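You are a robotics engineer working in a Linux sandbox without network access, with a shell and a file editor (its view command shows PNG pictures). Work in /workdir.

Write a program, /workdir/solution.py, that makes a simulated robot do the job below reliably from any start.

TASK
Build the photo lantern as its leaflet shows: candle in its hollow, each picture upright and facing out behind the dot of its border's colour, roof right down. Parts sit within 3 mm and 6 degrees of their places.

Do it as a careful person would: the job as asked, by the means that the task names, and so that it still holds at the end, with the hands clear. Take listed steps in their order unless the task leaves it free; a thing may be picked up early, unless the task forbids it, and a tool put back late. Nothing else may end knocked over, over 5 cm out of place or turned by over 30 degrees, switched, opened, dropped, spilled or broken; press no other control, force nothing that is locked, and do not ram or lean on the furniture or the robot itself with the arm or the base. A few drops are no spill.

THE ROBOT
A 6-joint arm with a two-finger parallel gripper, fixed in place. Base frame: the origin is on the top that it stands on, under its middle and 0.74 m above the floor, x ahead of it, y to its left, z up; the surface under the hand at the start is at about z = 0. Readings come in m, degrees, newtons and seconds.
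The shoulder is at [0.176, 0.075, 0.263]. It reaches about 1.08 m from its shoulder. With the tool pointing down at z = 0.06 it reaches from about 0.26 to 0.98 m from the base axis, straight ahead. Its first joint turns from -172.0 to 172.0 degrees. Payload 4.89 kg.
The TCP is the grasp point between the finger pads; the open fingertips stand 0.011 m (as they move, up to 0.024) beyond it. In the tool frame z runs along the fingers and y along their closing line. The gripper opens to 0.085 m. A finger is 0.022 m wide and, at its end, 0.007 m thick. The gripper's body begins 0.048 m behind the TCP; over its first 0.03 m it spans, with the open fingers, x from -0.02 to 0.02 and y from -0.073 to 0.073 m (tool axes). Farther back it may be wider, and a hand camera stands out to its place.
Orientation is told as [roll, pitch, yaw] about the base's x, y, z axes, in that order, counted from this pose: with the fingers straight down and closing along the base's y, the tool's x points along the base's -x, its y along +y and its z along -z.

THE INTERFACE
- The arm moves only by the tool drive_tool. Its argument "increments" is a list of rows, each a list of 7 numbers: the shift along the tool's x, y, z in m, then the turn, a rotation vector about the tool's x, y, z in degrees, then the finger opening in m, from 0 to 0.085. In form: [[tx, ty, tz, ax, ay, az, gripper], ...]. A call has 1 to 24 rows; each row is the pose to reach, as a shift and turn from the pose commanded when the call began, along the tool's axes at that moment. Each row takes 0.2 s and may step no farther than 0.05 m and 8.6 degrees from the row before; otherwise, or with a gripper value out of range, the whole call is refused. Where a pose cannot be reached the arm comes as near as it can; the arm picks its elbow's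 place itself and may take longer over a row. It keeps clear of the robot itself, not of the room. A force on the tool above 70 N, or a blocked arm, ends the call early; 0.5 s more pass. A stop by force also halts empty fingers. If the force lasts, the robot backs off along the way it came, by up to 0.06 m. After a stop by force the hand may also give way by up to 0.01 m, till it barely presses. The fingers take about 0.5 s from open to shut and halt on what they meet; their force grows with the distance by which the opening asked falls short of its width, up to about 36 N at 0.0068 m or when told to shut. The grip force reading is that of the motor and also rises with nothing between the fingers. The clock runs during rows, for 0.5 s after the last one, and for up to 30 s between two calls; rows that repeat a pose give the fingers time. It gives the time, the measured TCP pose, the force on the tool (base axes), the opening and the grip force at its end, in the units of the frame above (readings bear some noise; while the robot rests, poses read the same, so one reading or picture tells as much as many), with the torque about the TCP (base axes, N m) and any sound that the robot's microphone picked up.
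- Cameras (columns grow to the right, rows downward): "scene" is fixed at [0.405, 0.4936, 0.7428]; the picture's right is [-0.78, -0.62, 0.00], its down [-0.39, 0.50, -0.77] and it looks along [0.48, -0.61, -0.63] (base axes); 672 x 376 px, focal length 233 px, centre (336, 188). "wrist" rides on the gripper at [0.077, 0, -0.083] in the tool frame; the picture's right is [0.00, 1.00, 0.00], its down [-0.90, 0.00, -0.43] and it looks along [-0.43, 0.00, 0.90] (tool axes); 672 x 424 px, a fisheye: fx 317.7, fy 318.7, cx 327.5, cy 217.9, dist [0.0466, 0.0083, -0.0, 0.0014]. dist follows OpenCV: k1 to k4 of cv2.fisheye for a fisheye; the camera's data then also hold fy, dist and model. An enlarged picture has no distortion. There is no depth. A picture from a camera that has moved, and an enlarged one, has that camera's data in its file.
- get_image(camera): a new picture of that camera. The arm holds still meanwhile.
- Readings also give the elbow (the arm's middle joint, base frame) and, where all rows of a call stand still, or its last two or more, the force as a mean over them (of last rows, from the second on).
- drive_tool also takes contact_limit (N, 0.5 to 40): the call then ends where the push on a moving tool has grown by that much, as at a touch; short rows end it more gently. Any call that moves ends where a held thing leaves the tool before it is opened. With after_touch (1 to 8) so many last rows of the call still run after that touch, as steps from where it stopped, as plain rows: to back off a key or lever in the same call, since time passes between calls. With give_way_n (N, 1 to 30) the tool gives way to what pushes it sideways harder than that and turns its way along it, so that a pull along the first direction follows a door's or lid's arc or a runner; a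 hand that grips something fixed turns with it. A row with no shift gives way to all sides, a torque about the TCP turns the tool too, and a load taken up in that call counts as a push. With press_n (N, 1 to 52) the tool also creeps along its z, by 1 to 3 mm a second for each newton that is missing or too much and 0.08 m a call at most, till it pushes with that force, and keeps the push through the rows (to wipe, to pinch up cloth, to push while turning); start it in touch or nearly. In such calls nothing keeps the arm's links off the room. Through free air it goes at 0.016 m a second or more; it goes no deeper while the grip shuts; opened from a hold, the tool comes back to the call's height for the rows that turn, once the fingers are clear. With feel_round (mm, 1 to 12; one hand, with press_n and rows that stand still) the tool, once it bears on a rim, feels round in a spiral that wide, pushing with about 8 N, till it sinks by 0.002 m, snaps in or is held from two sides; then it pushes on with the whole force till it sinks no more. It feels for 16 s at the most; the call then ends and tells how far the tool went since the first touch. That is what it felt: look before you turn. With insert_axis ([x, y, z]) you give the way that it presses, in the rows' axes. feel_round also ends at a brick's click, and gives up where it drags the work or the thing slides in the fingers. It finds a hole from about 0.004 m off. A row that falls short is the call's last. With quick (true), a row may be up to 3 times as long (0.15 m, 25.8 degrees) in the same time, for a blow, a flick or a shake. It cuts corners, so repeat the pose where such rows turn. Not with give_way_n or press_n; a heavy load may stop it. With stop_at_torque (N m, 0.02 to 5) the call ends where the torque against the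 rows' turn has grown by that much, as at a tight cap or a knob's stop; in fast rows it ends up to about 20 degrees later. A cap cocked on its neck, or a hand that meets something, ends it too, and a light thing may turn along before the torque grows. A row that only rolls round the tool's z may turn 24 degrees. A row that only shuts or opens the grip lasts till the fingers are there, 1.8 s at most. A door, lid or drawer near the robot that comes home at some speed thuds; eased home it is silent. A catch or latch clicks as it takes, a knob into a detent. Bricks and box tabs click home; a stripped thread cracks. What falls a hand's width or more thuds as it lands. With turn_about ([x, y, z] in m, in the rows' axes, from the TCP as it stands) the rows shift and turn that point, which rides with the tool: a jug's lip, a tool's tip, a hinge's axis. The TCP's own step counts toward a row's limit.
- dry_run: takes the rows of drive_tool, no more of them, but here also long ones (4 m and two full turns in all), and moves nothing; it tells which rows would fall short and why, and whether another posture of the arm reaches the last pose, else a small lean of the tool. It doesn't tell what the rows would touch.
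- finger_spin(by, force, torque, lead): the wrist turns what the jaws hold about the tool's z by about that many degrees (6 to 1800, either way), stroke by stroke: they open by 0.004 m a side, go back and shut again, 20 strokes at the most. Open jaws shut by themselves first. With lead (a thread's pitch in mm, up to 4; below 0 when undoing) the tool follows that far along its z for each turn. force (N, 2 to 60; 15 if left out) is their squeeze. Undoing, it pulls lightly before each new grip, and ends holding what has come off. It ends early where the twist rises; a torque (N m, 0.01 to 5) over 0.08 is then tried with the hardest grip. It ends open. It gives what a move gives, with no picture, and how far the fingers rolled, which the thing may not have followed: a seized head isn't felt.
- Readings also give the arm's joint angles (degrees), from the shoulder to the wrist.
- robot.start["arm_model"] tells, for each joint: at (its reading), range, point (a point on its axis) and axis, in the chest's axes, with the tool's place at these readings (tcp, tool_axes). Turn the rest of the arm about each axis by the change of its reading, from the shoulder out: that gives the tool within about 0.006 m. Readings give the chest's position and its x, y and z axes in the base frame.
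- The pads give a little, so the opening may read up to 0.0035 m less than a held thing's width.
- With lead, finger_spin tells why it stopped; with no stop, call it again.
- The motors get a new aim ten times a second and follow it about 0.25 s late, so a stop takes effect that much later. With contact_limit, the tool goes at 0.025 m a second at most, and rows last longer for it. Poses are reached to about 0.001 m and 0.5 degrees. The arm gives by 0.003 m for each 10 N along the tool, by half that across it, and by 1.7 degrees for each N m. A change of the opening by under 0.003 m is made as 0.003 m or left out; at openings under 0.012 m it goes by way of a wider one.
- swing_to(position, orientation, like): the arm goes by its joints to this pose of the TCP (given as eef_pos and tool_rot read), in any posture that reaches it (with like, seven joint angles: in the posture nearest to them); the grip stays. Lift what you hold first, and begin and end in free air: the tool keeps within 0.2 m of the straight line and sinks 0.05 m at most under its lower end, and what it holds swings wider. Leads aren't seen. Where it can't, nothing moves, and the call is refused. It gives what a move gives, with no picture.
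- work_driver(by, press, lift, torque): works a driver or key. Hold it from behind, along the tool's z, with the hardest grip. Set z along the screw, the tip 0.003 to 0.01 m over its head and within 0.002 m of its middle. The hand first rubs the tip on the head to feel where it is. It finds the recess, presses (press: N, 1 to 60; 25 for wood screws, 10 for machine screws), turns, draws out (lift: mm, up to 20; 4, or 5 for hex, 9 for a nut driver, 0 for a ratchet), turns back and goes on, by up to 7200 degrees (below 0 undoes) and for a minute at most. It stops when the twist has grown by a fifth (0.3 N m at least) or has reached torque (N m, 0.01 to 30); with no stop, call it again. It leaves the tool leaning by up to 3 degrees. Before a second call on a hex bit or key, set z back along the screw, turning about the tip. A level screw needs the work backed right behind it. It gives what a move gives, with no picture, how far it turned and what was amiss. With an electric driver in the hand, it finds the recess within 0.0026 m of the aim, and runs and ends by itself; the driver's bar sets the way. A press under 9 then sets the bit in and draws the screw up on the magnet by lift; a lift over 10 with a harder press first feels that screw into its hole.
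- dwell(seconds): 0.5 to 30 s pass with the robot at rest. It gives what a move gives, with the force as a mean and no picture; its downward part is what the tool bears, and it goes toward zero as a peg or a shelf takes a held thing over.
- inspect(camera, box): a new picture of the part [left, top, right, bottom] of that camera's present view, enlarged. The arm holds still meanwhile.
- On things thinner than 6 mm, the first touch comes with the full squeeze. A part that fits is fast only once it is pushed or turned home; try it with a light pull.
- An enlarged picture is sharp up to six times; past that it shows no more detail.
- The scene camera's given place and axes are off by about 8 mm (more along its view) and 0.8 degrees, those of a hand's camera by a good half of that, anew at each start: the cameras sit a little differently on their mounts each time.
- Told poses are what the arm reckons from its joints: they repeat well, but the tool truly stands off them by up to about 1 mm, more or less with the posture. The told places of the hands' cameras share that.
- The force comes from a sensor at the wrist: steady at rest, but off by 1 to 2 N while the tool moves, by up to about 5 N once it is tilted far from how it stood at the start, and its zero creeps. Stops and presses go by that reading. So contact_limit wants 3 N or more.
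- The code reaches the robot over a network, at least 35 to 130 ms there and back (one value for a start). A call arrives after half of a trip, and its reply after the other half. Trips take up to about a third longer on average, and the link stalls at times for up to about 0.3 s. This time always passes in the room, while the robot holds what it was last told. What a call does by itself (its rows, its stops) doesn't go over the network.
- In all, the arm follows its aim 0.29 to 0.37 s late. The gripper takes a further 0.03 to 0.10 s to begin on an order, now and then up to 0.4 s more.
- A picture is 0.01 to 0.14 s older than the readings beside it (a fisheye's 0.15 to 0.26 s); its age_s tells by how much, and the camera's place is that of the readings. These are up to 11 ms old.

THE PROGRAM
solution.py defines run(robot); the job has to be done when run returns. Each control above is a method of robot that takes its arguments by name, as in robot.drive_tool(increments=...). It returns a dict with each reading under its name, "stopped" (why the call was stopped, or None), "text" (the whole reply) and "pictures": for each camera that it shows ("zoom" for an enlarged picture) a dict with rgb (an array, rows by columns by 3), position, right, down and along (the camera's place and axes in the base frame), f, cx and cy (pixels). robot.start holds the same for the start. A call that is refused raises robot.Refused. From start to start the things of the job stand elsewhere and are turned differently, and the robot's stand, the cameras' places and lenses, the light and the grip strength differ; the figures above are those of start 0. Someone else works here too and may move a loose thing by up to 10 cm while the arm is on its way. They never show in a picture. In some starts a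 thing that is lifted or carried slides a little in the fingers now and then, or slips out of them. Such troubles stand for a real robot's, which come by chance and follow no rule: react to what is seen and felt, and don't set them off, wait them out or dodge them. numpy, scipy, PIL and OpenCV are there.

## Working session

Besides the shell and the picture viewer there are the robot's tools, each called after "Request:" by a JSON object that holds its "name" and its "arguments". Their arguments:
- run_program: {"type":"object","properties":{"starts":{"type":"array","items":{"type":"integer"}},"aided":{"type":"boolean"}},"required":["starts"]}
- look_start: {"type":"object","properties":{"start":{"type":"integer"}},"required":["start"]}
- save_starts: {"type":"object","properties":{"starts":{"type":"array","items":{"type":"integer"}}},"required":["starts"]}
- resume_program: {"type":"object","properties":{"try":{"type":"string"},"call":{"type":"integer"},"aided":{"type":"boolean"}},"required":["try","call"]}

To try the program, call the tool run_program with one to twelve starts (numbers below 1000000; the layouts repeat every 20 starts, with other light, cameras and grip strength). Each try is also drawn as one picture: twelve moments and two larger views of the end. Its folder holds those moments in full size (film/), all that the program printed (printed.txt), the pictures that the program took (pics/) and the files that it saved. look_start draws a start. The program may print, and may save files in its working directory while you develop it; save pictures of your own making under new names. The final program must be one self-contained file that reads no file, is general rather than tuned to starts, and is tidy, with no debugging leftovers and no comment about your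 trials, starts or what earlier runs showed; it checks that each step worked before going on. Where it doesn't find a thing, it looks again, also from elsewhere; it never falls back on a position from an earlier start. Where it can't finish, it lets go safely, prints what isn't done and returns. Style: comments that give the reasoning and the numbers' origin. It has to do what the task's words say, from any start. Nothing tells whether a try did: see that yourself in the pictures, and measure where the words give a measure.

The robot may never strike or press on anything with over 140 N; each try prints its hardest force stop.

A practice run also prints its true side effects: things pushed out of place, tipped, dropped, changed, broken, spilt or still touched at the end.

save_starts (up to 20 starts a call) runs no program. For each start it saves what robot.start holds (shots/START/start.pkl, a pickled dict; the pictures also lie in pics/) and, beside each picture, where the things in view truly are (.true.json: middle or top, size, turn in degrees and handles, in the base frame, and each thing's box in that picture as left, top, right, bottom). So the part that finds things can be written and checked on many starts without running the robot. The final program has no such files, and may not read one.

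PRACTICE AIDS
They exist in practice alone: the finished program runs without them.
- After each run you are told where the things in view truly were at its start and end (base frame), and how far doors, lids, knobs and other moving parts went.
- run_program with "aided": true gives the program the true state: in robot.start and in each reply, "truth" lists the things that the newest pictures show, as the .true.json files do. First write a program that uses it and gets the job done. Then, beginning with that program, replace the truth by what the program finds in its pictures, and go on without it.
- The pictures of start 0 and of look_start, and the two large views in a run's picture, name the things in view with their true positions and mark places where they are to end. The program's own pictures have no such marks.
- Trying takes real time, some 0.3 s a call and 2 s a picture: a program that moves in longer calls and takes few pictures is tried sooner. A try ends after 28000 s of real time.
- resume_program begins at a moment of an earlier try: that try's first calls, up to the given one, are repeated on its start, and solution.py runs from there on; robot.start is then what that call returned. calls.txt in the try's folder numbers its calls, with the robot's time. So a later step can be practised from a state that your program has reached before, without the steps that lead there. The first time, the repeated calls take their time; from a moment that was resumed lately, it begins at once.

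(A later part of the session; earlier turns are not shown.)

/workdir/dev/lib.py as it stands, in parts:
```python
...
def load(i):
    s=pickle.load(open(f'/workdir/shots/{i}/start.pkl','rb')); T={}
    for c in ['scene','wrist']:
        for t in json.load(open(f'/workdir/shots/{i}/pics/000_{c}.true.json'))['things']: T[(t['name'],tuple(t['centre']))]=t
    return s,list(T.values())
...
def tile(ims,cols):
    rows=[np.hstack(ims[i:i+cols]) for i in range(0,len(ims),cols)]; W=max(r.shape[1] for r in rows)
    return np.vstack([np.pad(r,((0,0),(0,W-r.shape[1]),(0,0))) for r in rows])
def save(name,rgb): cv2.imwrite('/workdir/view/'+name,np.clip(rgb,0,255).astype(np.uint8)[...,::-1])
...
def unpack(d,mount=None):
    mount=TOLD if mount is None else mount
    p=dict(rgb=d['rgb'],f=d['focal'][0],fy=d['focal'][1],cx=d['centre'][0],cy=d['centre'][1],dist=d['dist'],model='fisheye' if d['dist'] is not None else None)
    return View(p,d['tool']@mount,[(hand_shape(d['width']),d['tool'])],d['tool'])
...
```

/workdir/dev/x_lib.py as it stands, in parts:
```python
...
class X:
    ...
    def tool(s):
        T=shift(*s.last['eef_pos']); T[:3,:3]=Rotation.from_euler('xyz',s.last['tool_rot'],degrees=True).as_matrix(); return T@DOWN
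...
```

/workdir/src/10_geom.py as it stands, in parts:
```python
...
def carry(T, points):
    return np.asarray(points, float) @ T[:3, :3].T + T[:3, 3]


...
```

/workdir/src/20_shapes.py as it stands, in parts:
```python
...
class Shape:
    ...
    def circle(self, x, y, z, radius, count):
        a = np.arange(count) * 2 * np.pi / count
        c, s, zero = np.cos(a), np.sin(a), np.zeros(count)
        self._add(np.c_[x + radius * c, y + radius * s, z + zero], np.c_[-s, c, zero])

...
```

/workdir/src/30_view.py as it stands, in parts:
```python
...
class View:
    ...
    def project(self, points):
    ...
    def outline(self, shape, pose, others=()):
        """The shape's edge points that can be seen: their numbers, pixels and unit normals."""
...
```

Request:
{"name": "run_program", "arguments": {"starts": [0,1,2,3,4,5,6,7], "aided": true}}

```text
start 0: the program ran to its end; ended at 230 s after 218 calls; force stops 0; side effects: none; picture: runs/019_start0/film.png
truly, at the start (base frame, m): plaster lantern base middle [0.48, 0.009, 0.022], turned 47.0 degrees; battery candle middle [0.56, 0.161, 0.027], turned -50.0 degrees; grooved post middle [0.749, 0.213, 0.073], turned -135.0 degrees; grooved post middle [0.711, 0.175, 0.073], turned -135.0 degrees; grooved post middle [0.672, 0.136, 0.073], turned -135.0 degrees; grooved post middle [0.634, 0.098, 0.073], turned -135.0 degrees; lake pane middle [0.323, -0.268, 0.058], turned -135.0 degrees; sunset pane middle [0.408, -0.183, 0.058], turned -135.0 degrees; daisy pane middle [0.326, -0.101, 0.058], turned -135.0 degrees; poppy pane middle [0.241, -0.186, 0.058], turned -135.0 degrees; lantern roof middle [0.603, 0.244, 0.043], turned -135.0 degrees; photo lantern leaflet middle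 [0.701, -0.186, 0.133], turned -136.0 degrees
truly, at the end (base frame, m): plaster lantern base middle [0.48, 0.009, 0.022], turned 47.0 degrees; battery candle middle [0.56, 0.161, 0.027], turned -50.0 degrees; grooved post middle [0.749, 0.213, 0.073], turned -135.0 degrees; grooved post middle [0.711, 0.175, 0.073], turned -135.0 degrees; grooved post middle [0.672, 0.136, 0.073], turned -135.0 degrees; grooved post middle [0.634, 0.098, 0.073], turned -135.0 degrees; lake pane middle [0.324, -0.268, 0.058], turned -135.0 degrees; sunset pane middle [0.41, -0.186, 0.058], turned -135.0 degrees; daisy pane middle [0.327, -0.102, 0.058], turned -135.0 degrees; poppy pane middle [0.237, -0.193, 0.065], turned -135.0 degrees; lantern roof middle [0.603, 0.244, 0.043], turned -135.0 degrees; photo lantern project board middle [0.479, 0.007, 0.013], turned -135.0 degrees

start 1: the program ran to its end; ended at 237 s after 208 calls; force stops 0; side effects: none; picture: runs/019_start1/film.png
truly, at the start (base frame, m): plaster lantern base middle [0.418, -0.357, 0.022], turned -109.0 degrees; battery candle middle [0.59, -0.261, 0.027], turned 31.0 degrees; grooved post middle [0.78, -0.379, 0.073], turned -180.0 degrees; grooved post middle [0.726, -0.379, 0.073], turned -180.0 degrees; grooved post middle [0.672, -0.379, 0.073], turned -180.0 degrees; grooved post middle [0.618, -0.379, 0.073], turned -180.0 degrees; lake pane middle [0.139, -0.417, 0.058], turned -180.0 degrees; sunset pane middle [0.259, -0.417, 0.058], turned -180.0 degrees; daisy pane middle [0.259, -0.302, 0.058], turned -180.0 degrees; poppy pane middle [0.139, -0.302, 0.058], turned -180.0 degrees; lantern roof middle [0.699, -0.254, 0.043], turned -180.0 degrees; photo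 lantern project board middle [0.444, -0.334, 0.013], turned -180.0 degrees
truly, at the end (base frame, m): plaster lantern base middle [0.418, -0.357, 0.022], turned -109.0 degrees; battery candle middle [0.59, -0.261, 0.027], turned 31.0 degrees; grooved post middle [0.78, -0.379, 0.073], turned 180.0 degrees; grooved post middle [0.726, -0.379, 0.073], turned 180.0 degrees; grooved post middle [0.672, -0.379, 0.073], turned 180.0 degrees; grooved post middle [0.618, -0.379, 0.073], turned 180.0 degrees; lake pane middle [0.139, -0.419, 0.058], turned 180.0 degrees; sunset pane middle [0.258, -0.419, 0.058], turned -180.0 degrees; daisy pane middle [0.26, -0.304, 0.058], turned -180.0 degrees; poppy pane middle [0.14, -0.303, 0.058], turned -180.0 degrees; lantern roof middle [0.699, -0.254, 0.043], turned 180.0 degrees; photo lantern project board middle [0.444, -0.334, 0.013], turned 180.0 degrees; photo lantern leaflet middle [0.444, -0.619, 0.133], turned -180.0 degrees

start 2: the program ran to its end; ended at 223 s after 201 calls; force stops 0; side effects: none; picture: runs/019_start2/film.png
truly, at the start (base frame, m): plaster lantern base middle [0.332, -0.562, 0.022], turned 93.0 degrees; battery candle middle [0.225, -0.463, 0.027], turned 120.0 degrees; grooved post middle [0.321, -0.171, 0.073], turned -90.0 degrees; grooved post middle [0.321, -0.225, 0.073], turned -90.0 degrees; grooved post middle [0.321, -0.279, 0.073], turned -90.0 degrees; grooved post middle [0.321, -0.333, 0.073], turned -90.0 degrees; lake pane middle [0.359, -0.812, 0.058], turned -90.0 degrees; sunset pane middle [0.359, -0.692, 0.058], turned -90.0 degrees; daisy pane middle [0.244, -0.692, 0.058], turned -90.0 degrees; poppy pane middle [0.244, -0.812,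 0.058], turned -90.0 degrees; lantern roof middle [0.196, -0.252, 0.043], turned -90.0 degrees
truly, at the end (base frame, m): plaster lantern base middle [0.332, -0.562, 0.022], turned 93.0 degrees; grooved post middle [0.321, -0.171, 0.073], turned -90.0 degrees; grooved post middle [0.321, -0.225, 0.073], turned -90.0 degrees; grooved post middle [0.321, -0.279, 0.073], turned -90.0 degrees; grooved post middle [0.321, -0.333, 0.073], turned -90.0 degrees; lake pane middle [0.363, -0.812, 0.058], turned -90.0 degrees; sunset pane middle [0.36, -0.692, 0.058], turned -90.0 degrees; daisy pane middle [0.246, -0.692, 0.058], turned -90.0 degrees; poppy pane middle [0.244, -0.813, 0.058], turned -90.0 degrees; photo lantern project board middle [0.276, -0.507, 0.013], turned -90.0 degrees; photo lantern leaflet middle [0.561, -0.559, 0.133], turned -89.0 degrees

start 3: the program ran to its end; ended at 221 s after 210 calls; force stops 0; side effects: none; picture: runs/019_start3/film.png
truly, at the start (base frame, m): plaster lantern base middle [0.574, -0.001, 0.022], turned -178.0 degrees; battery candle middle [0.543, 0.182, 0.027], turned -144.0 degrees; grooved post middle [0.749, 0.213, 0.073], turned -135.0 degrees; grooved post middle [0.711, 0.175, 0.073], turned -135.0 degrees; grooved post middle [0.672, 0.136, 0.073], turned -135.0 degrees; grooved post middle [0.634, 0.098, 0.073], turned -135.0 degrees; lake pane middle [0.323, -0.268, 0.058], turned -135.0 degrees; sunset pane middle [0.408, -0.183, 0.058], turned -135.0 degrees; daisy pane middle [0.326, -0.101, 0.058], turned -135.0 degrees; poppy pane middle [0.241, -0.186, 0.058], turned -135.0 degrees; lantern roof middle [0.641, 0.227, 0.043], turned -126.0 degrees; photo lantern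 leaflet middle [0.643, -0.245, 0.133], turned -135.0 degrees; photo lantern project board middle [0.479, 0.007, 0.013], turned -135.0 degrees
truly, at the end (base frame, m): plaster lantern base middle [0.574, -0.001, 0.022], turned -178.0 degrees; battery candle middle [0.543, 0.182, 0.027], turned -144.0 degrees; grooved post middle [0.749, 0.213, 0.073], turned -135.0 degrees; grooved post middle [0.711, 0.175, 0.073], turned -135.0 degrees; grooved post middle [0.672, 0.136, 0.073], turned -135.0 degrees; grooved post middle [0.634, 0.098, 0.073], turned -135.0 degrees; lake pane middle [0.326, -0.27, 0.058], turned -135.0 degrees; sunset pane middle [0.41, -0.186, 0.058], turned -135.0 degrees; daisy pane middle [0.327, -0.103, 0.058], turned -135.0 degrees; poppy pane middle [0.237, -0.193, 0.064], turned -135.0 degrees; lantern roof middle [0.641, 0.227, 0.043], turned -126.0 degrees; photo lantern project board middle [0.479, 0.007, 0.013], turned -135.0 degrees; photo lantern leaflet middle [0.643, -0.245, 0.133], turned -135.0 degrees

start 4: the program ran to its end; ended at 230 s after 213 calls; force stops 0; side effects: none; picture: runs/019_start4/film.png
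truly, at the start (base frame, m): plaster lantern base middle [0.509, -0.037, 0.022], turned 53.0 degrees; battery candle middle [0.535, 0.167, 0.027], turned 163.0 degrees; grooved post middle [0.749, 0.213, 0.073], turned -135.0 degrees; grooved post middle [0.711, 0.175, 0.073], turned -135.0 degrees; grooved post middle [0.672, 0.136, 0.073], turned -135.0 degrees; grooved post middle [0.634, 0.098, 0.073], turned -135.0 degrees; lake pane middle [0.323, -0.268, 0.058], turned -135.0 degrees; sunset pane middle [0.408, -0.183, 0.058], turned -135.0 degrees; daisy pane middle [0.326, -0.101, 0.058], turned -135.0 degrees; poppy pane middle [0.241, -0.186, 0.058], turned -135.0 degrees; lantern roof middle [0.603, 0.244, 0.043], turned -135.0 degrees; photo lantern leaflet middle [0.705, -0.175, 0.133], turned -136.0 degrees; photo lantern project board middle [0.479, 0.007, 0.013], turned -135.0 degrees
truly, at the end (base frame, m): plaster lantern base middle [0.509, -0.037, 0.022], turned 53.0 degrees; battery candle middle [0.535, 0.167, 0.027], turned 163.0 degrees; grooved post middle [0.749, 0.213, 0.073], turned -135.0 degrees; grooved post middle [0.711, 0.175, 0.073], turned -135.0 degrees; grooved post middle [0.672, 0.136, 0.073], turned -135.0 degrees; grooved post middle [0.634, 0.098, 0.073], turned -135.0 degrees; lake pane middle [0.323, -0.269, 0.058], turned -135.0 degrees; sunset pane middle [0.408, -0.183, 0.058], turned -135.0 degrees; daisy pane middle [0.327, -0.101, 0.058], turned -135.0 degrees; poppy pane middle [0.241, -0.187, 0.058], turned -135.0 degrees; lantern roof middle [0.603, 0.244, 0.043], turned -135.0 degrees; photo lantern project board middle [0.479, 0.007, 0.013], turned -135.0 degrees

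start 5: the program ran to its end; ended at 236 s after 210 calls; force stops 0; side effects: none; picture: runs/019_start5/film.png
truly, at the start (base frame, m): plaster lantern base middle [0.391, -0.32, 0.022], turned 102.0 degrees; battery candle middle [0.597, -0.258, 0.027], turned -43.0 degrees; grooved post middle [0.776, -0.378, 0.073], turned 180.0 degrees; grooved post middle [0.722, -0.378, 0.073], turned 180.0 degrees; grooved post middle [0.668, -0.378, 0.073], turned 180.0 degrees; grooved post middle [0.614, -0.378, 0.073], turned 180.0 degrees; lake pane middle [0.135, -0.416, 0.058], turned 180.0 degrees; sunset pane middle [0.255, -0.416, 0.058], turned 180.0 degrees; daisy pane middle [0.255, -0.301, 0.058], turned 180.0 degrees; poppy pane middle [0.135, -0.301, 0.058], turned 180.0 degrees; lantern roof middle [0.695, -0.253, 0.043], turned 180.0 degrees; photo lantern project board middle [0.44, -0.333, 0.013], turned 180.0 degrees
truly, at the end (base frame, m): plaster lantern base middle [0.391, -0.32, 0.022], turned 102.0 degrees; battery candle middle [0.597, -0.258, 0.027], turned -43.0 degrees; grooved post middle [0.776, -0.378, 0.073], turned 180.0 degrees; grooved post middle [0.722, -0.378, 0.073], turned 180.0 degrees; grooved post middle [0.668, -0.378, 0.073], turned 180.0 degrees; grooved post middle [0.614, -0.378, 0.073], turned 180.0 degrees; lake pane middle [0.135, -0.42, 0.058], turned 180.0 degrees; sunset pane middle [0.255, -0.417, 0.058], turned 180.0 degrees; daisy pane middle [0.256, -0.302, 0.058], turned -180.0 degrees; poppy pane middle [0.136, -0.3, 0.058], turned 180.0 degrees; lantern roof middle [0.695, -0.253, 0.043], turned 180.0 degrees; photo lantern project board middle [0.44, -0.333, 0.013], turned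 180.0 degrees; photo lantern leaflet middle [0.386, -0.624, 0.133], turned 179.0 degrees

start 6: the program ran to its end; ended at 237 s after 197 calls; force stops 0; side effects: none; picture: runs/019_start6/film.png
truly, at the start (base frame, m): plaster lantern base middle [0.412, -0.423, 0.022], turned 6.0 degrees; battery candle middle [0.544, -0.263, 0.027], turned 157.0 degrees; grooved post middle [0.803, -0.361, 0.073], turned -179.0 degrees; grooved post middle [0.749, -0.362, 0.073], turned -179.0 degrees; grooved post middle [0.695, -0.364, 0.073], turned -179.0 degrees; grooved post middle [0.641, -0.365, 0.073], turned -179.0 degrees; lake pane middle [0.164, -0.415, 0.058], turned -179.0 degrees; sunset pane middle [0.283, -0.412, 0.058], turned -179.0 degrees; daisy pane middle [0.281, -0.297, 0.058], turned -179.0 degrees; poppy pane middle [0.161, -0.3, 0.058], turned -179.0 degrees; lantern roof middle [0.704, -0.248, 0.043], turned 178.0 degrees; photo lantern project board middle [0.466, -0.324, 0.013], turned -179.0 degrees; photo lantern leaflet middle [0.461, -0.628, 0.133], turned -180.0 degrees
truly, at the end (base frame, m): plaster lantern base middle [0.412, -0.423, 0.022], turned 6.0 degrees; battery candle middle [0.544, -0.263, 0.027], turned 157.0 degrees; grooved post middle [0.803, -0.361, 0.073], turned -179.0 degrees; grooved post middle [0.749, -0.362, 0.073], turned -179.0 degrees; grooved post middle [0.695, -0.364, 0.073], turned -179.0 degrees; grooved post middle [0.641, -0.365, 0.073], turned -179.0 degrees; lake pane middle [0.164, -0.415, 0.058], turned -179.0 degrees; sunset pane middle [0.284, -0.415, 0.058], turned -179.0 degrees; daisy pane middle [0.281, -0.297, 0.058], turned -179.0 degrees; poppy pane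 middle [0.16, -0.3, 0.058], turned -179.0 degrees; lantern roof middle [0.704, -0.248, 0.043], turned 178.0 degrees; photo lantern project board middle [0.466, -0.324, 0.013], turned -179.0 degrees; photo lantern leaflet middle [0.461, -0.628, 0.133], turned -180.0 degrees

start 7: the program ran to its end; ended at 212 s after 190 calls; force stops 0; side effects: none; picture: runs/019_start7/film.png
truly, at the start (base frame, m): plaster lantern base middle [0.426, -0.401, 0.022], turned 165.0 degrees; battery candle middle [0.598, -0.263, 0.027], turned -179.0 degrees; grooved post middle [0.802, -0.363, 0.073], turned -179.0 degrees; grooved post middle [0.748, -0.365, 0.073], turned -179.0 degrees; grooved post middle [0.694, -0.366, 0.073], turned -179.0 degrees; grooved post middle [0.64, -0.367, 0.073], turned -179.0 degrees; lake pane middle [0.162, -0.416, 0.058], turned -179.0 degrees; sunset pane middle [0.282, -0.413, 0.058], turned -179.0 degrees; daisy pane middle [0.279, -0.298, 0.058], turned -179.0 degrees; poppy pane middle [0.159, -0.301, 0.058], turned -179.0 degrees; lantern roof middle [0.701, -0.255, 0.043], turned 89.0 degrees; photo lantern project board middle [0.465, -0.326, 0.013], turned -179.0 degrees; photo lantern leaflet middle [0.431, -0.629, 0.133], turned 180.0 degrees
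truly, at the end (base frame, m): plaster lantern base middle [0.426, -0.401, 0.022], turned 165.0 degrees; battery candle middle [0.598, -0.263, 0.027], turned -179.0 degrees; grooved post middle [0.748, -0.365, 0.073], turned -179.0 degrees; grooved post middle [0.694, -0.366, 0.073], turned -179.0 degrees; grooved post middle [0.64, -0.367, 0.073], turned -179.0 degrees; lake pane middle [0.161, -0.417, 0.058], turned -179.0 degrees; sunset pane middle [0.283, -0.467, 0.018], turned -179.0 degrees; daisy pane middle [0.279, -0.299, 0.058], turned -179.0 degrees; poppy pane middle [0.159, -0.305, 0.058], turned -179.0 degrees; lantern roof middle [0.701, -0.255, 0.043], turned 89.0 degrees; photo lantern project board middle [0.465, -0.326, 0.013], turned -179.0 degrees; photo lantern leaflet middle [0.431, -0.629, 0.133], turned 180.0 degrees
```

```bash
cd /workdir/runs; for i in 0 1 2 3 4 5 6 7; do echo == $i; grep -E "PANE|TRUTH|!!|mount|sound|heard" 019_start$i/log.txt | sed -e 's/TRUTH held [a-z]* pane: centre in tool//' -e 's/minus belief.*tilt/tilt/' -e 's/  */ /g' | cut -c1-90 | awk '/PANE/{printf "\n%s:",$3;next} /mount|!!|moved|sound/{print;next} {$1="";printf "%s |",$0}' | sed -e 's/(belief [0-9.]*)//g' -e 's/\([0-9]\.[0-9]\)[0-9]/\1/g'; echo; done
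```

```text
== 0
 31.5 mount [-3.3 3.4 -2.2 -0. 0.5 0.1] base [480.2 9.0 35.4 0. 0. 47.1]

blue: [-0.4 -0.2 49.1 ] tilt 0  dyaw 0.0 | [ 0.0 -0.0 49.3 ] tilt 0  dyaw 0.0 | [-0.2 -0.3 55.6 ] tilt 0  dyaw -0.0 | [ 0.1 0.2 55.7 ] tilt 0  dyaw -0.5 | [ 0.2 -0. 56.4 ] tilt 0  dyaw 0.0 |
orange: [ 0.3 -0.1 49.8 ] tilt 1  dyaw 0.0 | [ 0.2 0.2 49.4 ] tilt 0  dyaw 0.0 | [ 0.7 0.0 49.6 ] tilt 0  dyaw -0.2 | [ 0.2 -0.1 49.4 ] tilt 0  dyaw -0.2 | [-0.0 0.4 49.2 ] tilt 0  dyaw 0.0 |
green: [ 0.4 -0.6 49.7 ] tilt 1  dyaw 0.0 | [ 0.2 -0.3 49.1 ] tilt 0  dyaw -0.1 | [ 0.4 0.5 49. ] tilt 0  dyaw 0.1 | [ 0.4 0.3 49.2 ] tilt 0  dyaw 0.0 | [ 0.1 -0.6 49.6] tilt 0  dyaw -0.1 |
red: [-19.4 0.7 44.9] tilt 1  dyaw 0.0 | [-19.1 0.2 44.3] tilt 0  dyaw -0.1 | [-20.6 0.0 50.4] tilt 2  dyaw -0.3 | [-21. -0.0 49.6] tilt 2  dyaw 0.2 | [-20.8 0.5 49.7] tilt 2  dyaw 0.4 |
== 1
 32.5 mount [-2.9 2.7 3.1 0.3 0.3 -0.0] base [ 417.6 -356.9 35.2 -0. -0. -108.8]

blue: [-0.2 0.6 49.1 ] tilt 1  dyaw 0.0 | [-0.7 0.9 49. ] tilt 0  dyaw 0.0 | [-0.4 -0.7 54.2] tilt 1  dyaw -0.0 | [-0.5 -0.7 54.7 ] tilt 0  dyaw 0.0 | [-0.5 0.9 54.3 ] tilt 1  dyaw 0.1 |
orange: [-0.1 -0.4 49.3 ] tilt 1  dyaw 0.0 | [-0.0 -0.3 49. ] tilt 0  dyaw -0.0 | [-0.3 -0.1 48.7] tilt 0  dyaw -0.0 | [-0.2 0.1 48.9 ] tilt 0  dyaw 0.0 | [ 0.2 -0.3 48.8 ] tilt 1  dyaw 0.3 |
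green: [-0.0 0.6 49.3 ] tilt 1  dyaw 0.0 | [-0.1 0.6 49.2 ] tilt 0  dyaw -0.1 | [-0.7 0.2 55.4 ] tilt 0  dyaw 0.0 | [-0.5 -0.2 54.8 ] tilt 1  dyaw 0.5 | [ 0.2 0.0 55.1 ] tilt 1  dyaw 0.4 |
red: [-0.6 0.2 49. ] tilt 0  dyaw 0.0 | [-0.6 0.6 48.6 ] tilt 0  dyaw -0.0 | [-1.1 0.0 55.5] tilt 1  dyaw -0.3 | [-0.6 0.6 55.1 ] tilt 0  dyaw -0.2 | [-0.9 0.4 59.9 ] tilt 1  dyaw 0.3 |
== 2
 32.2 mount [ 0.9 -0.4 7.9 0.2 -0.5 0.0] base [ 332.0 -562.1 35.1 0. 0. 92.5 ]

blue: [ 0.1 0.1 49.5 ] tilt 1  dyaw 0.0 | [ 0.0 -0.1 49.8 ] tilt 0  dyaw -0.0 | [-0.5 0.3 49.6 ] tilt 0  dyaw -0.2 | [-0.3 0.5 48.8 ] tilt 0  dyaw 0.3 | [ 0.2 0. 49.3 ] tilt 0  dyaw 0.1 |
orange: [ 0.1 0.0 49.3 ] tilt 1  dyaw 0.0 | [-0.1 0.1 48.7 ] tilt 0  dyaw -0.0 | [-0.1 -0.6 49. ] tilt 0  dyaw 0.5 | [-0.5 0.2 48.7 ] tilt 0  dyaw 0.4 | [-0.3 -0.3 49.3 ] tilt 0  dyaw 0.2 |
green: [ 0.9 0.5 49.3 ] tilt 1  dyaw 0.0 | [ 1.0 -0.0 48.6 ] tilt 0  dyaw 0.1 | [ 1.4 0.4 48.5 ] tilt 0  dyaw -0.4 | [ 0.7 0.2 48.6 ] tilt 1  dyaw -0.5 | [ 1.1 -0.1 49.1 ] tilt 1  dyaw -0.3 |
red: [ 0.5 0.2 48.8 ] tilt 1  dyaw 0.0 | [ 0.3 0.5 48.9 ] tilt 0  dyaw 0.1 | [-0.0 -0.0 48.2 ] tilt 0  dyaw -0.4 | [ 0.7 -0.1 48.4 ] tilt 1  dyaw -0.4 | [-0.1 -0.3 48.6 ] tilt 1  dyaw 0.3 |
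== 3
 31.1 mount [-1.4 -4.6 3.2 0.0 -0.0 -0.0] base [ 573.9 -1.5 35.0 -0. -0. -178.0]

blue: [ 0.3 -0.3 49. ] tilt 0  dyaw 0.0 | [ 0.1 -0.0 48.5 ] tilt 0  dyaw 0.0 | [-0.0 0.1 52.2 ] tilt 0  dyaw 0.1 | [-0.0 0. 51.9 ] tilt 0  dyaw 0.1 | [-0.0 -0.0 58.6 ] tilt 1  dyaw 0.1 |
orange: [-0.1 0.1 48.8 ] tilt 0  dyaw 0.0 | [ 0.6 -0.4 48.8 ] tilt 0  dyaw 0.0 | [ 0.4 0.1 54.8 ] tilt 0  dyaw -0.0 | [ 0.1 -0.0 55.7 ] tilt 0  dyaw -0.1 | [ 0.5 -0.1 55.7] tilt 0  dyaw -0.1 |
green: [ 0.0 0.8 49.7 ] tilt 1  dyaw 0.0 | [-0.0 0.0 49.6 ] tilt 0  dyaw -0.0 | [-0.2 0.3 49.2 ] tilt 1  dyaw 0.0 | [-0.5 0.3 48.7 ] tilt 0  dyaw -0.0 | [-0.3 0.4 49.2 ] tilt 0  dyaw -0.2 |
red: [-19.8 0.6 44.9] tilt 1  dyaw 0.0 | [-19.3 0.4 45.0] tilt 0  dyaw 0.1 | [-19.9 0.2 48.1] tilt 2  dyaw 0.1 | [-19.7 -0.3 48.0] tilt 2  dyaw 0.1 | [-21.0 0.5 48.0] tilt 1  dyaw 0.1 |
== 4
 29.7 mount [ 4.8 -2.5 2.1 -0.2 -0.0 -0.3] base [509.0 -36.4 35.1 0. 0. 52.8]

blue: [ 0.3 -0.4 48.6 ] tilt 0  dyaw 0.0 | [ 0.1 -0.0 48.5 ] tilt 0  dyaw 0.0 | [ 0.2 0.3 48.8 ] tilt 0  dyaw 0.4 | [ 0.6 -0.2 48.8 ] tilt 0  dyaw -0.1 | [ 0.5 -0.0 48.7 ] tilt 0  dyaw -0.1 |
orange: [ 0.6 -0.0 49.1 ] tilt 0  dyaw 0.0 | [ 0.5 -0.0 48.1 ] tilt 0  dyaw -0.1 | [-0.0 -0.2 48.9 ] tilt 0  dyaw 0.3 | [ 0.8 0.0 48.6 ] tilt 0  dyaw -0.1 | [ 0.9 0.2 48.1] tilt 1  dyaw -0.1 |
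green: [-0.8 -0.8 49.6 ] tilt 1  dyaw 0.0 | [-0.7 -0.1 49.1 ] tilt 0  dyaw 0.0 | [-0.8 0.1 48.8] tilt 0  dyaw -0.1 | [-1.2 -0.1 49.3] tilt 0  dyaw 0.4 | [-0.3 0.0 48.9 ] tilt 0  dyaw 0.3 |
red: [-20.4 0.7 44.9] tilt 1  dyaw 0.0 | [-20.3 0.1 44.2] tilt 0  dyaw -0.0 | [-20.1 -0.0 44.2] tilt 1  dyaw 0.2 | [-19.6 -0.1 44.6] tilt 1  dyaw 0.3 | [-19.9 0.1 44.2] tilt 0  dyaw 0.1 |
== 5
 30.7 mount [ 1. -0.8 5.2 -0.0 0.1 0.1] base [ 390.6 -319.4 34.7 0. 0. 102.2]

blue: [-0.4 0.0 48.8 ] tilt 1  dyaw 0.0 | [-0.5 0.6 49.1 ] tilt 0  dyaw 0.0 | [-0.7 0.3 48.5 ] tilt 0  dyaw -0.3 | [-0.4 0.1 48.9 ] tilt 0  dyaw -0.2 | [-0.5 0.5 48.5 ] tilt 0  dyaw -0.1 |
orange: [ 0.0 0.8 49.5 ] tilt 1  dyaw 0.0 | [ 0. 0.5 48.7] tilt 0  dyaw 0.1 | [-0.2 -0.5 55.1 ] tilt 0  dyaw -0.3 | [-0.7 0.1 55.3 ] tilt 0  dyaw -0.2 | [-0.3 0.0 54.5 ] tilt 0  dyaw -0.1 |
green: [-0.3 -0.1 49.4 ] tilt 1  dyaw 0.0 | [-0.4 0.0 49.8 ] tilt 0  dyaw 1.0 | [-1.2 -0.2 48.7 ] tilt 0  dyaw 1.0 | [-0.5 -0.3 49.2] tilt 1  dyaw 0.5 | [-0.9 -0.0 49. ] tilt 1  dyaw 0.6 |
red: [ 0.2 0.5 48.1 ] tilt 0  dyaw 0.0 | [ 0.2 0.5 49.1 ] tilt 0  dyaw 0.0 | [ 0.4 0.0 48.2 ] tilt 0  dyaw 0.0 | [ 0.2 0.0 48.4 ] tilt 0  dyaw -0.4 | [ 0.3 -0.1 58.7 ] tilt 0  dyaw 0.4 |
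== 6
 32.8 mount [ 0.5 -0.7 -8.1 0.0 -0.0 0.1] base [ 411.7 -423.3 35.2 0. 0. 5.6]

blue: [-0.3 0.5 48.7 ] tilt 0  dyaw 0.0 | [-0.1 0.0 48.4 ] tilt 0  dyaw 0.1 | [-0.4 -0.4 48.6 ] tilt 0  dyaw -0.3 | [-0.3 -0.2 48.7 ] tilt 0  dyaw 0.2 | [-0.7 -0.0 48.4 ] tilt 0  dyaw 0.0 |
orange: [ 1.0 0.5 49.5 ] tilt 1  dyaw 0.0 | [ 0.0 0.0 48.8 ] tilt 0  dyaw 0.2 | [ 0.5 -0.1 48.8 ] tilt 0  dyaw 0.3 | [ 0.8 0.1 49.1 ] tilt 0  dyaw 0.3 | [ 0.9 -0.3 48.6] tilt 1  dyaw 0.4 |
green: [-0.1 0.3 49. ] tilt 1  dyaw 0.0 | [-0.0 0.1 48.6 ] tilt 0  dyaw 0.0 | [ 0.3 -0.1 48.6 ] tilt 1  dyaw 0.7 | [ 0.6 0.2 48.5] tilt 1  dyaw 0.1 | [-0.1 0.4 48.2 ] tilt 1  dyaw -0.2 |
red: [ 0.0 0.3 49.2 ] tilt 0  dyaw 0.0 | [-0.1 0.3 49.1 ] tilt 0  dyaw -0.0 | [-0.0 0.4 48.5 ] tilt 0  dyaw 0.2 | [-0.7 0.0 48.7 ] tilt 0  dyaw 0.3 | [-0.8 -0.5 48.7] tilt 0  dyaw 0.0 |
== 7
 31.6 mount [ 0.6 -4.7 2.2 -0.1 -0.1 0.2] base [ 426.0 -400.8 35.4 0. 0. 165.2]

blue: [-1.3 -0.3 48.1] tilt 1  dyaw 0.0 | [-0.6 -0.6 48.4 ] tilt 0  dyaw 0.2 | [-0.9 0.3 48.3 ] tilt 1  dyaw -0.2 | [-0.5 -0.0 48.5 ] tilt 0  dyaw -0.2 | [-0.5 -0.4 49.3 ] tilt 0  dyaw -0.0 |
orange: [ 0.2 0.0 49.4 ] tilt 1  dyaw 0.0 | [ 1.2 0.2 49.1 ] tilt 0  dyaw -0.0 | 132.6 !! the arm didn't get there (stopped in row 5: the held thing left the tool; the co

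green: [ 0.1 0.1 49.1 ] tilt 1  dyaw 0.0 | [ 0.0 0.3 48.6 ] tilt 0  dyaw 0.1 | [ 0.8 -0.1 48.3 ] tilt 0  dyaw -0.1 | [ 0.3 -0.2 48.8 ] tilt 1  dyaw -0.5 | [ 0.4 -0.7 49. ] tilt 1  dyaw 0.1 |
red: [ 0.1 0.3 49. ] tilt 1  dyaw 0.0 | [ 0.2 -0.2 49.1 ] tilt 0  dyaw 0.1 | [ 0.6 0.0 48.3 ] tilt 1  dyaw -0.2 | [ 0.4 -0.5 49.3 ] tilt 1  dyaw -0.2 | [ 0.5 -0.3 48.4 ] tilt 0  dyaw 0.0 |
```

```bash
cd /workdir; cat >> dev/lib.py <<'E'
def loadv(f):
    d=pickle.load(open(f,'rb')); d['rgb']=cv2.imdecode(d['jpg'],1); v=unpack(d,d['mount']); v.d=d; v.f=f; return v
def overlay(v,items,scale=1):
    im=cv2.resize(v.rgb.astype(np.uint8),None,fx=scale,fy=scale,interpolation=cv2.INTER_CUBIC)
    for sh,T,oth in items:
        for u in v.outline(sh,T,oth)[1]: cv2.circle(im,tuple(np.int32(((u+.5)*scale-.5)*16)),16,(255,0,255),-1,cv2.LINE_AA,4)
    return im
E
grep -A8 "PANE orange" runs/019_start7/log.txt | cut -c1-220; python3 - <<'E'
exec(open('/workdir/dev/lib.py').read())
ims=[]
for s in range(8):
    vs=[loadv(f) for f in sorted(glob.glob(f'/workdir/runs/019_start{s}/v*.pkl'))]
    vs=[v for v in vs if v.d['state'] and v.d['state']['held'] is not None and abs(v.tool[2,3]-.255)<.01]
    for v in vs:
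        c=int(v.project(carry(v.tool,[0,0,.03]))[0]); im=v.rgb[:,max(0,c-55):c+55]
        ims.append(cv2.resize(im,(110,640)))
print(len(ims)); save('a.png',tile(ims,16))
E
```

```text
 108.8 PANE orange pane
 126.4       drive experiment {'contact_limit': 6} left [ 0.19  0.5   0.3  -0.    0.   -0.3 ] F [0.1, 0.7, -0.8] w 0.0282  []
 129.1        TRUTH held orange pane: centre in tool [ 0.2   0.06 49.4 ] minus belief [ 0.02 -1.    0.01] tilt 1 (belief 0.0) dyaw 0.0
 131.0        TRUTH held orange pane: centre in tool [ 1.2   0.23 49.1 ] minus belief [ 1.01 -0.84 -0.3 ] tilt 0 (belief 0.3) dyaw -0.0
 132.6       drive go {} left [  0.1   -0.05 -29.4   -0.1    0.    -0.  ] F [0.2, -0.4, -1.2] w 0.0 stopped in row 5: the held thing left the tool []
 132.6 !! the arm didn't get there (stopped in row 5: the held thing left the tool; the commanded pose is now the measured one)
 135.3 PANE green pane
 150.8       drive experiment {'contact_limit': 6} left [ 0.2 -0.1 -0.   0.2  0.  -0.1] F [0.3, -0.1, -1.8] w 0.0269  []
 152.4        TRUTH held green pane: centre in tool [ 0.19  0.17 49.1 ] minus belief [-0.02  1.    0.01] tilt 1 (belief 0.0) dyaw 0.0
31
```

View /workdir/view/a.png

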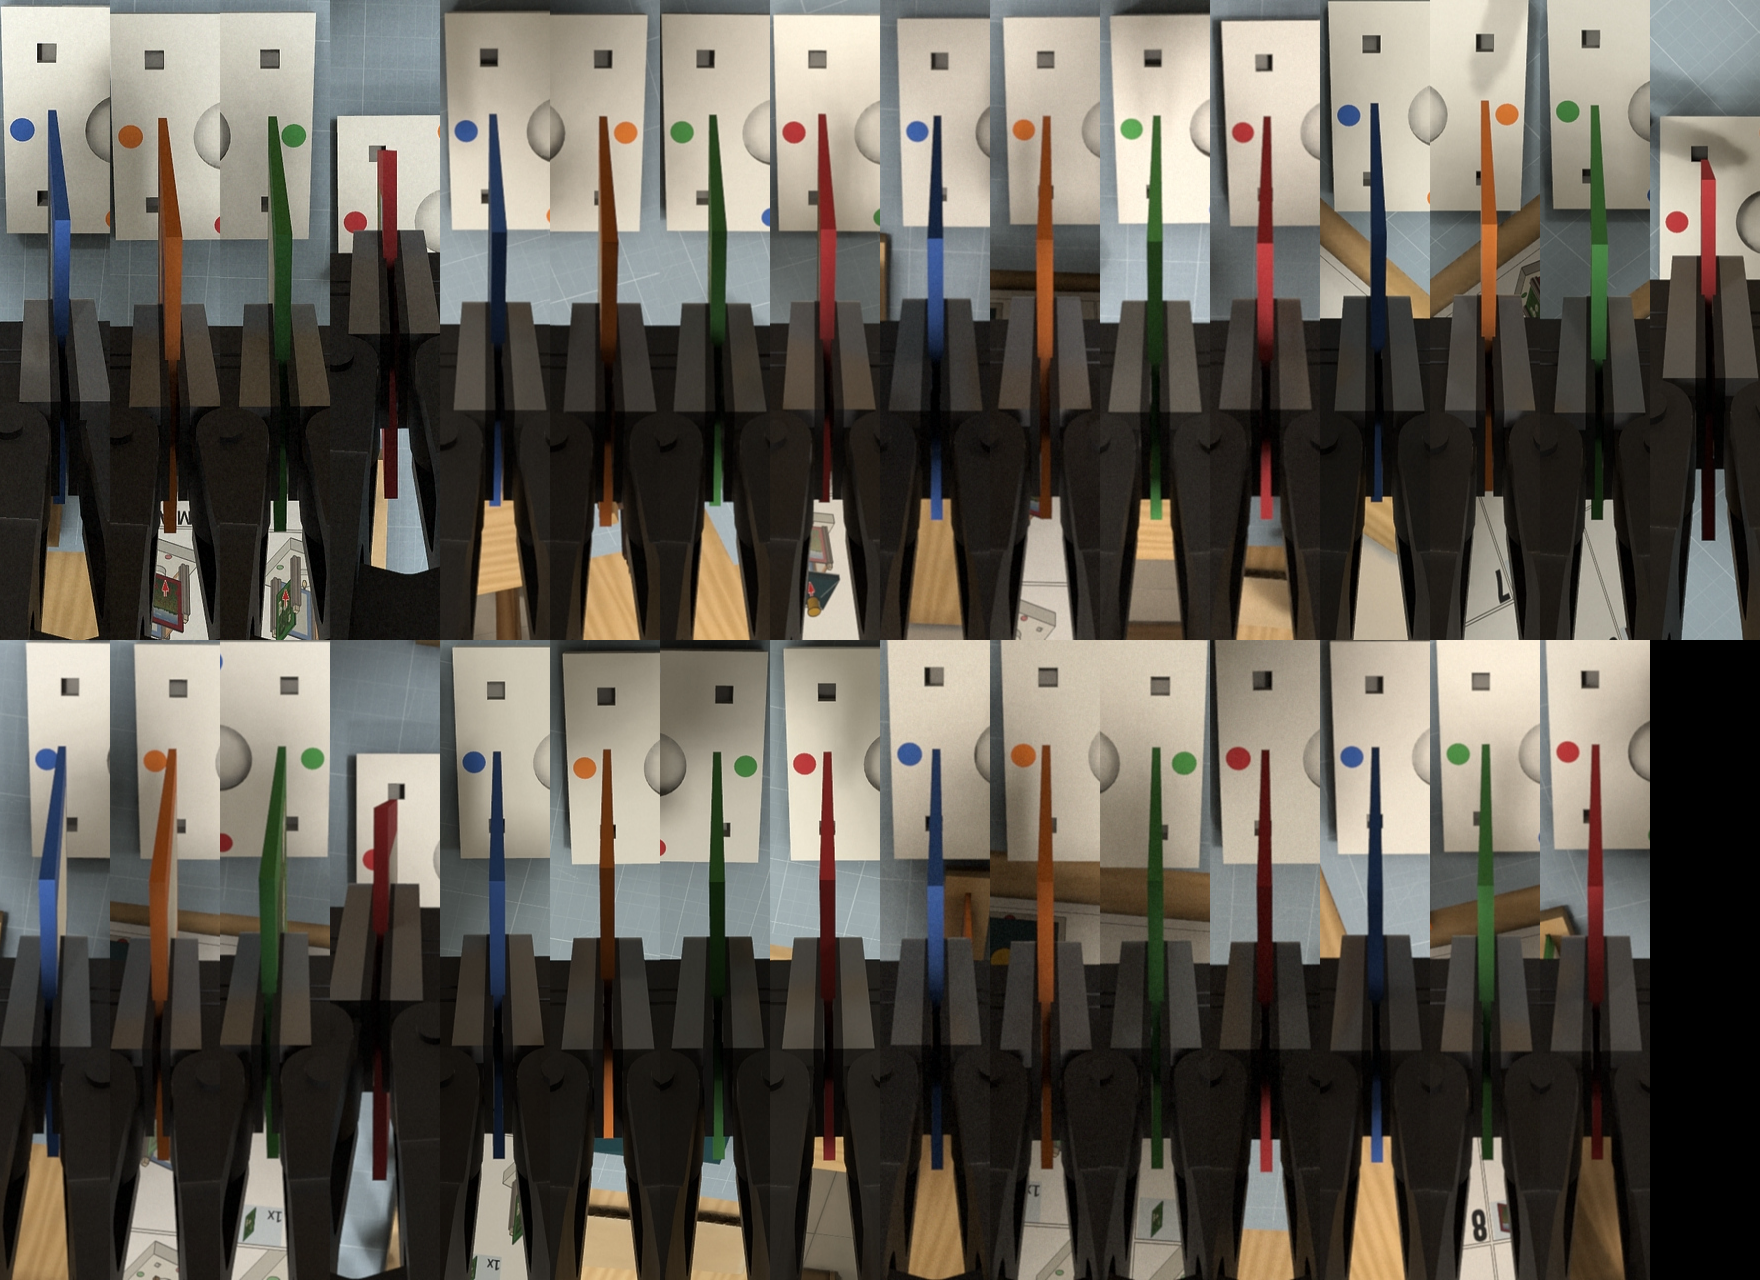

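View /workdir/runs/019_start7/film.png

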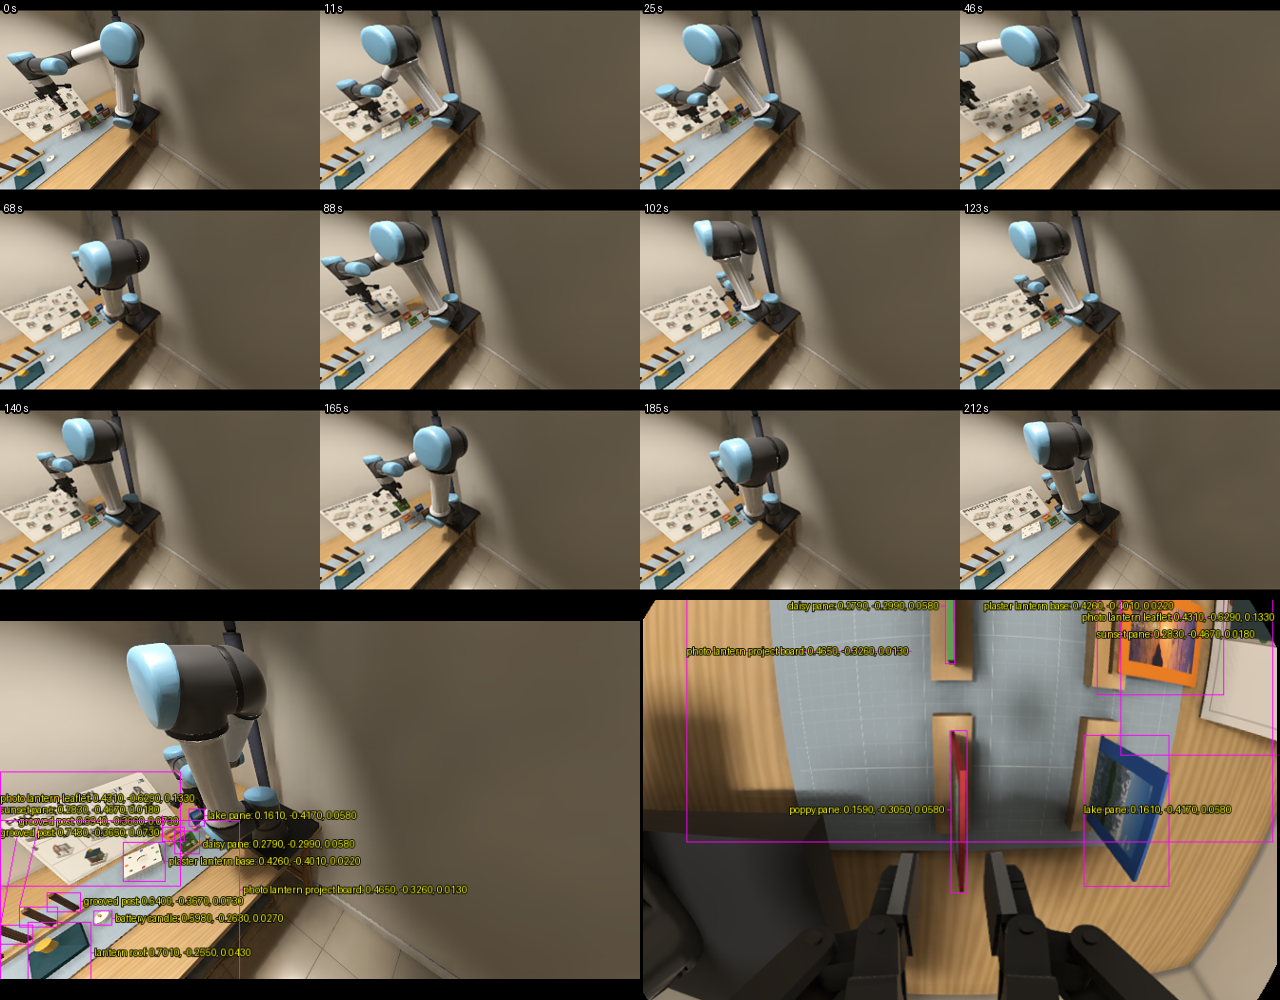

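```bash
cd /workdir; python3 - <<'E'
exec(open('/workdir/dev/lib.py').read())
# rectified faces of the panes from the oblique looks
ims=[]
TN={'blue':'lake','orange':'sunset','green':'daisy','red':'poppy'}
for s in (0,5):
    vs=[loadv(f) for f in sorted(glob.glob(f'/workdir/runs/019_start{s}/v*.pkl'))]
    vs=[v for v in vs if v.d['by'][1]=='close_up' and v.d['by'][2]=='experiment' and v.d['state']['held'] is None and v.tool[2,3]>.28]
    for v in vs: ims.append(cv2.resize(v.rgb,(400,400)))
save('a.png',tile(ims[:15],5))
E
```

```text
(no output)
```

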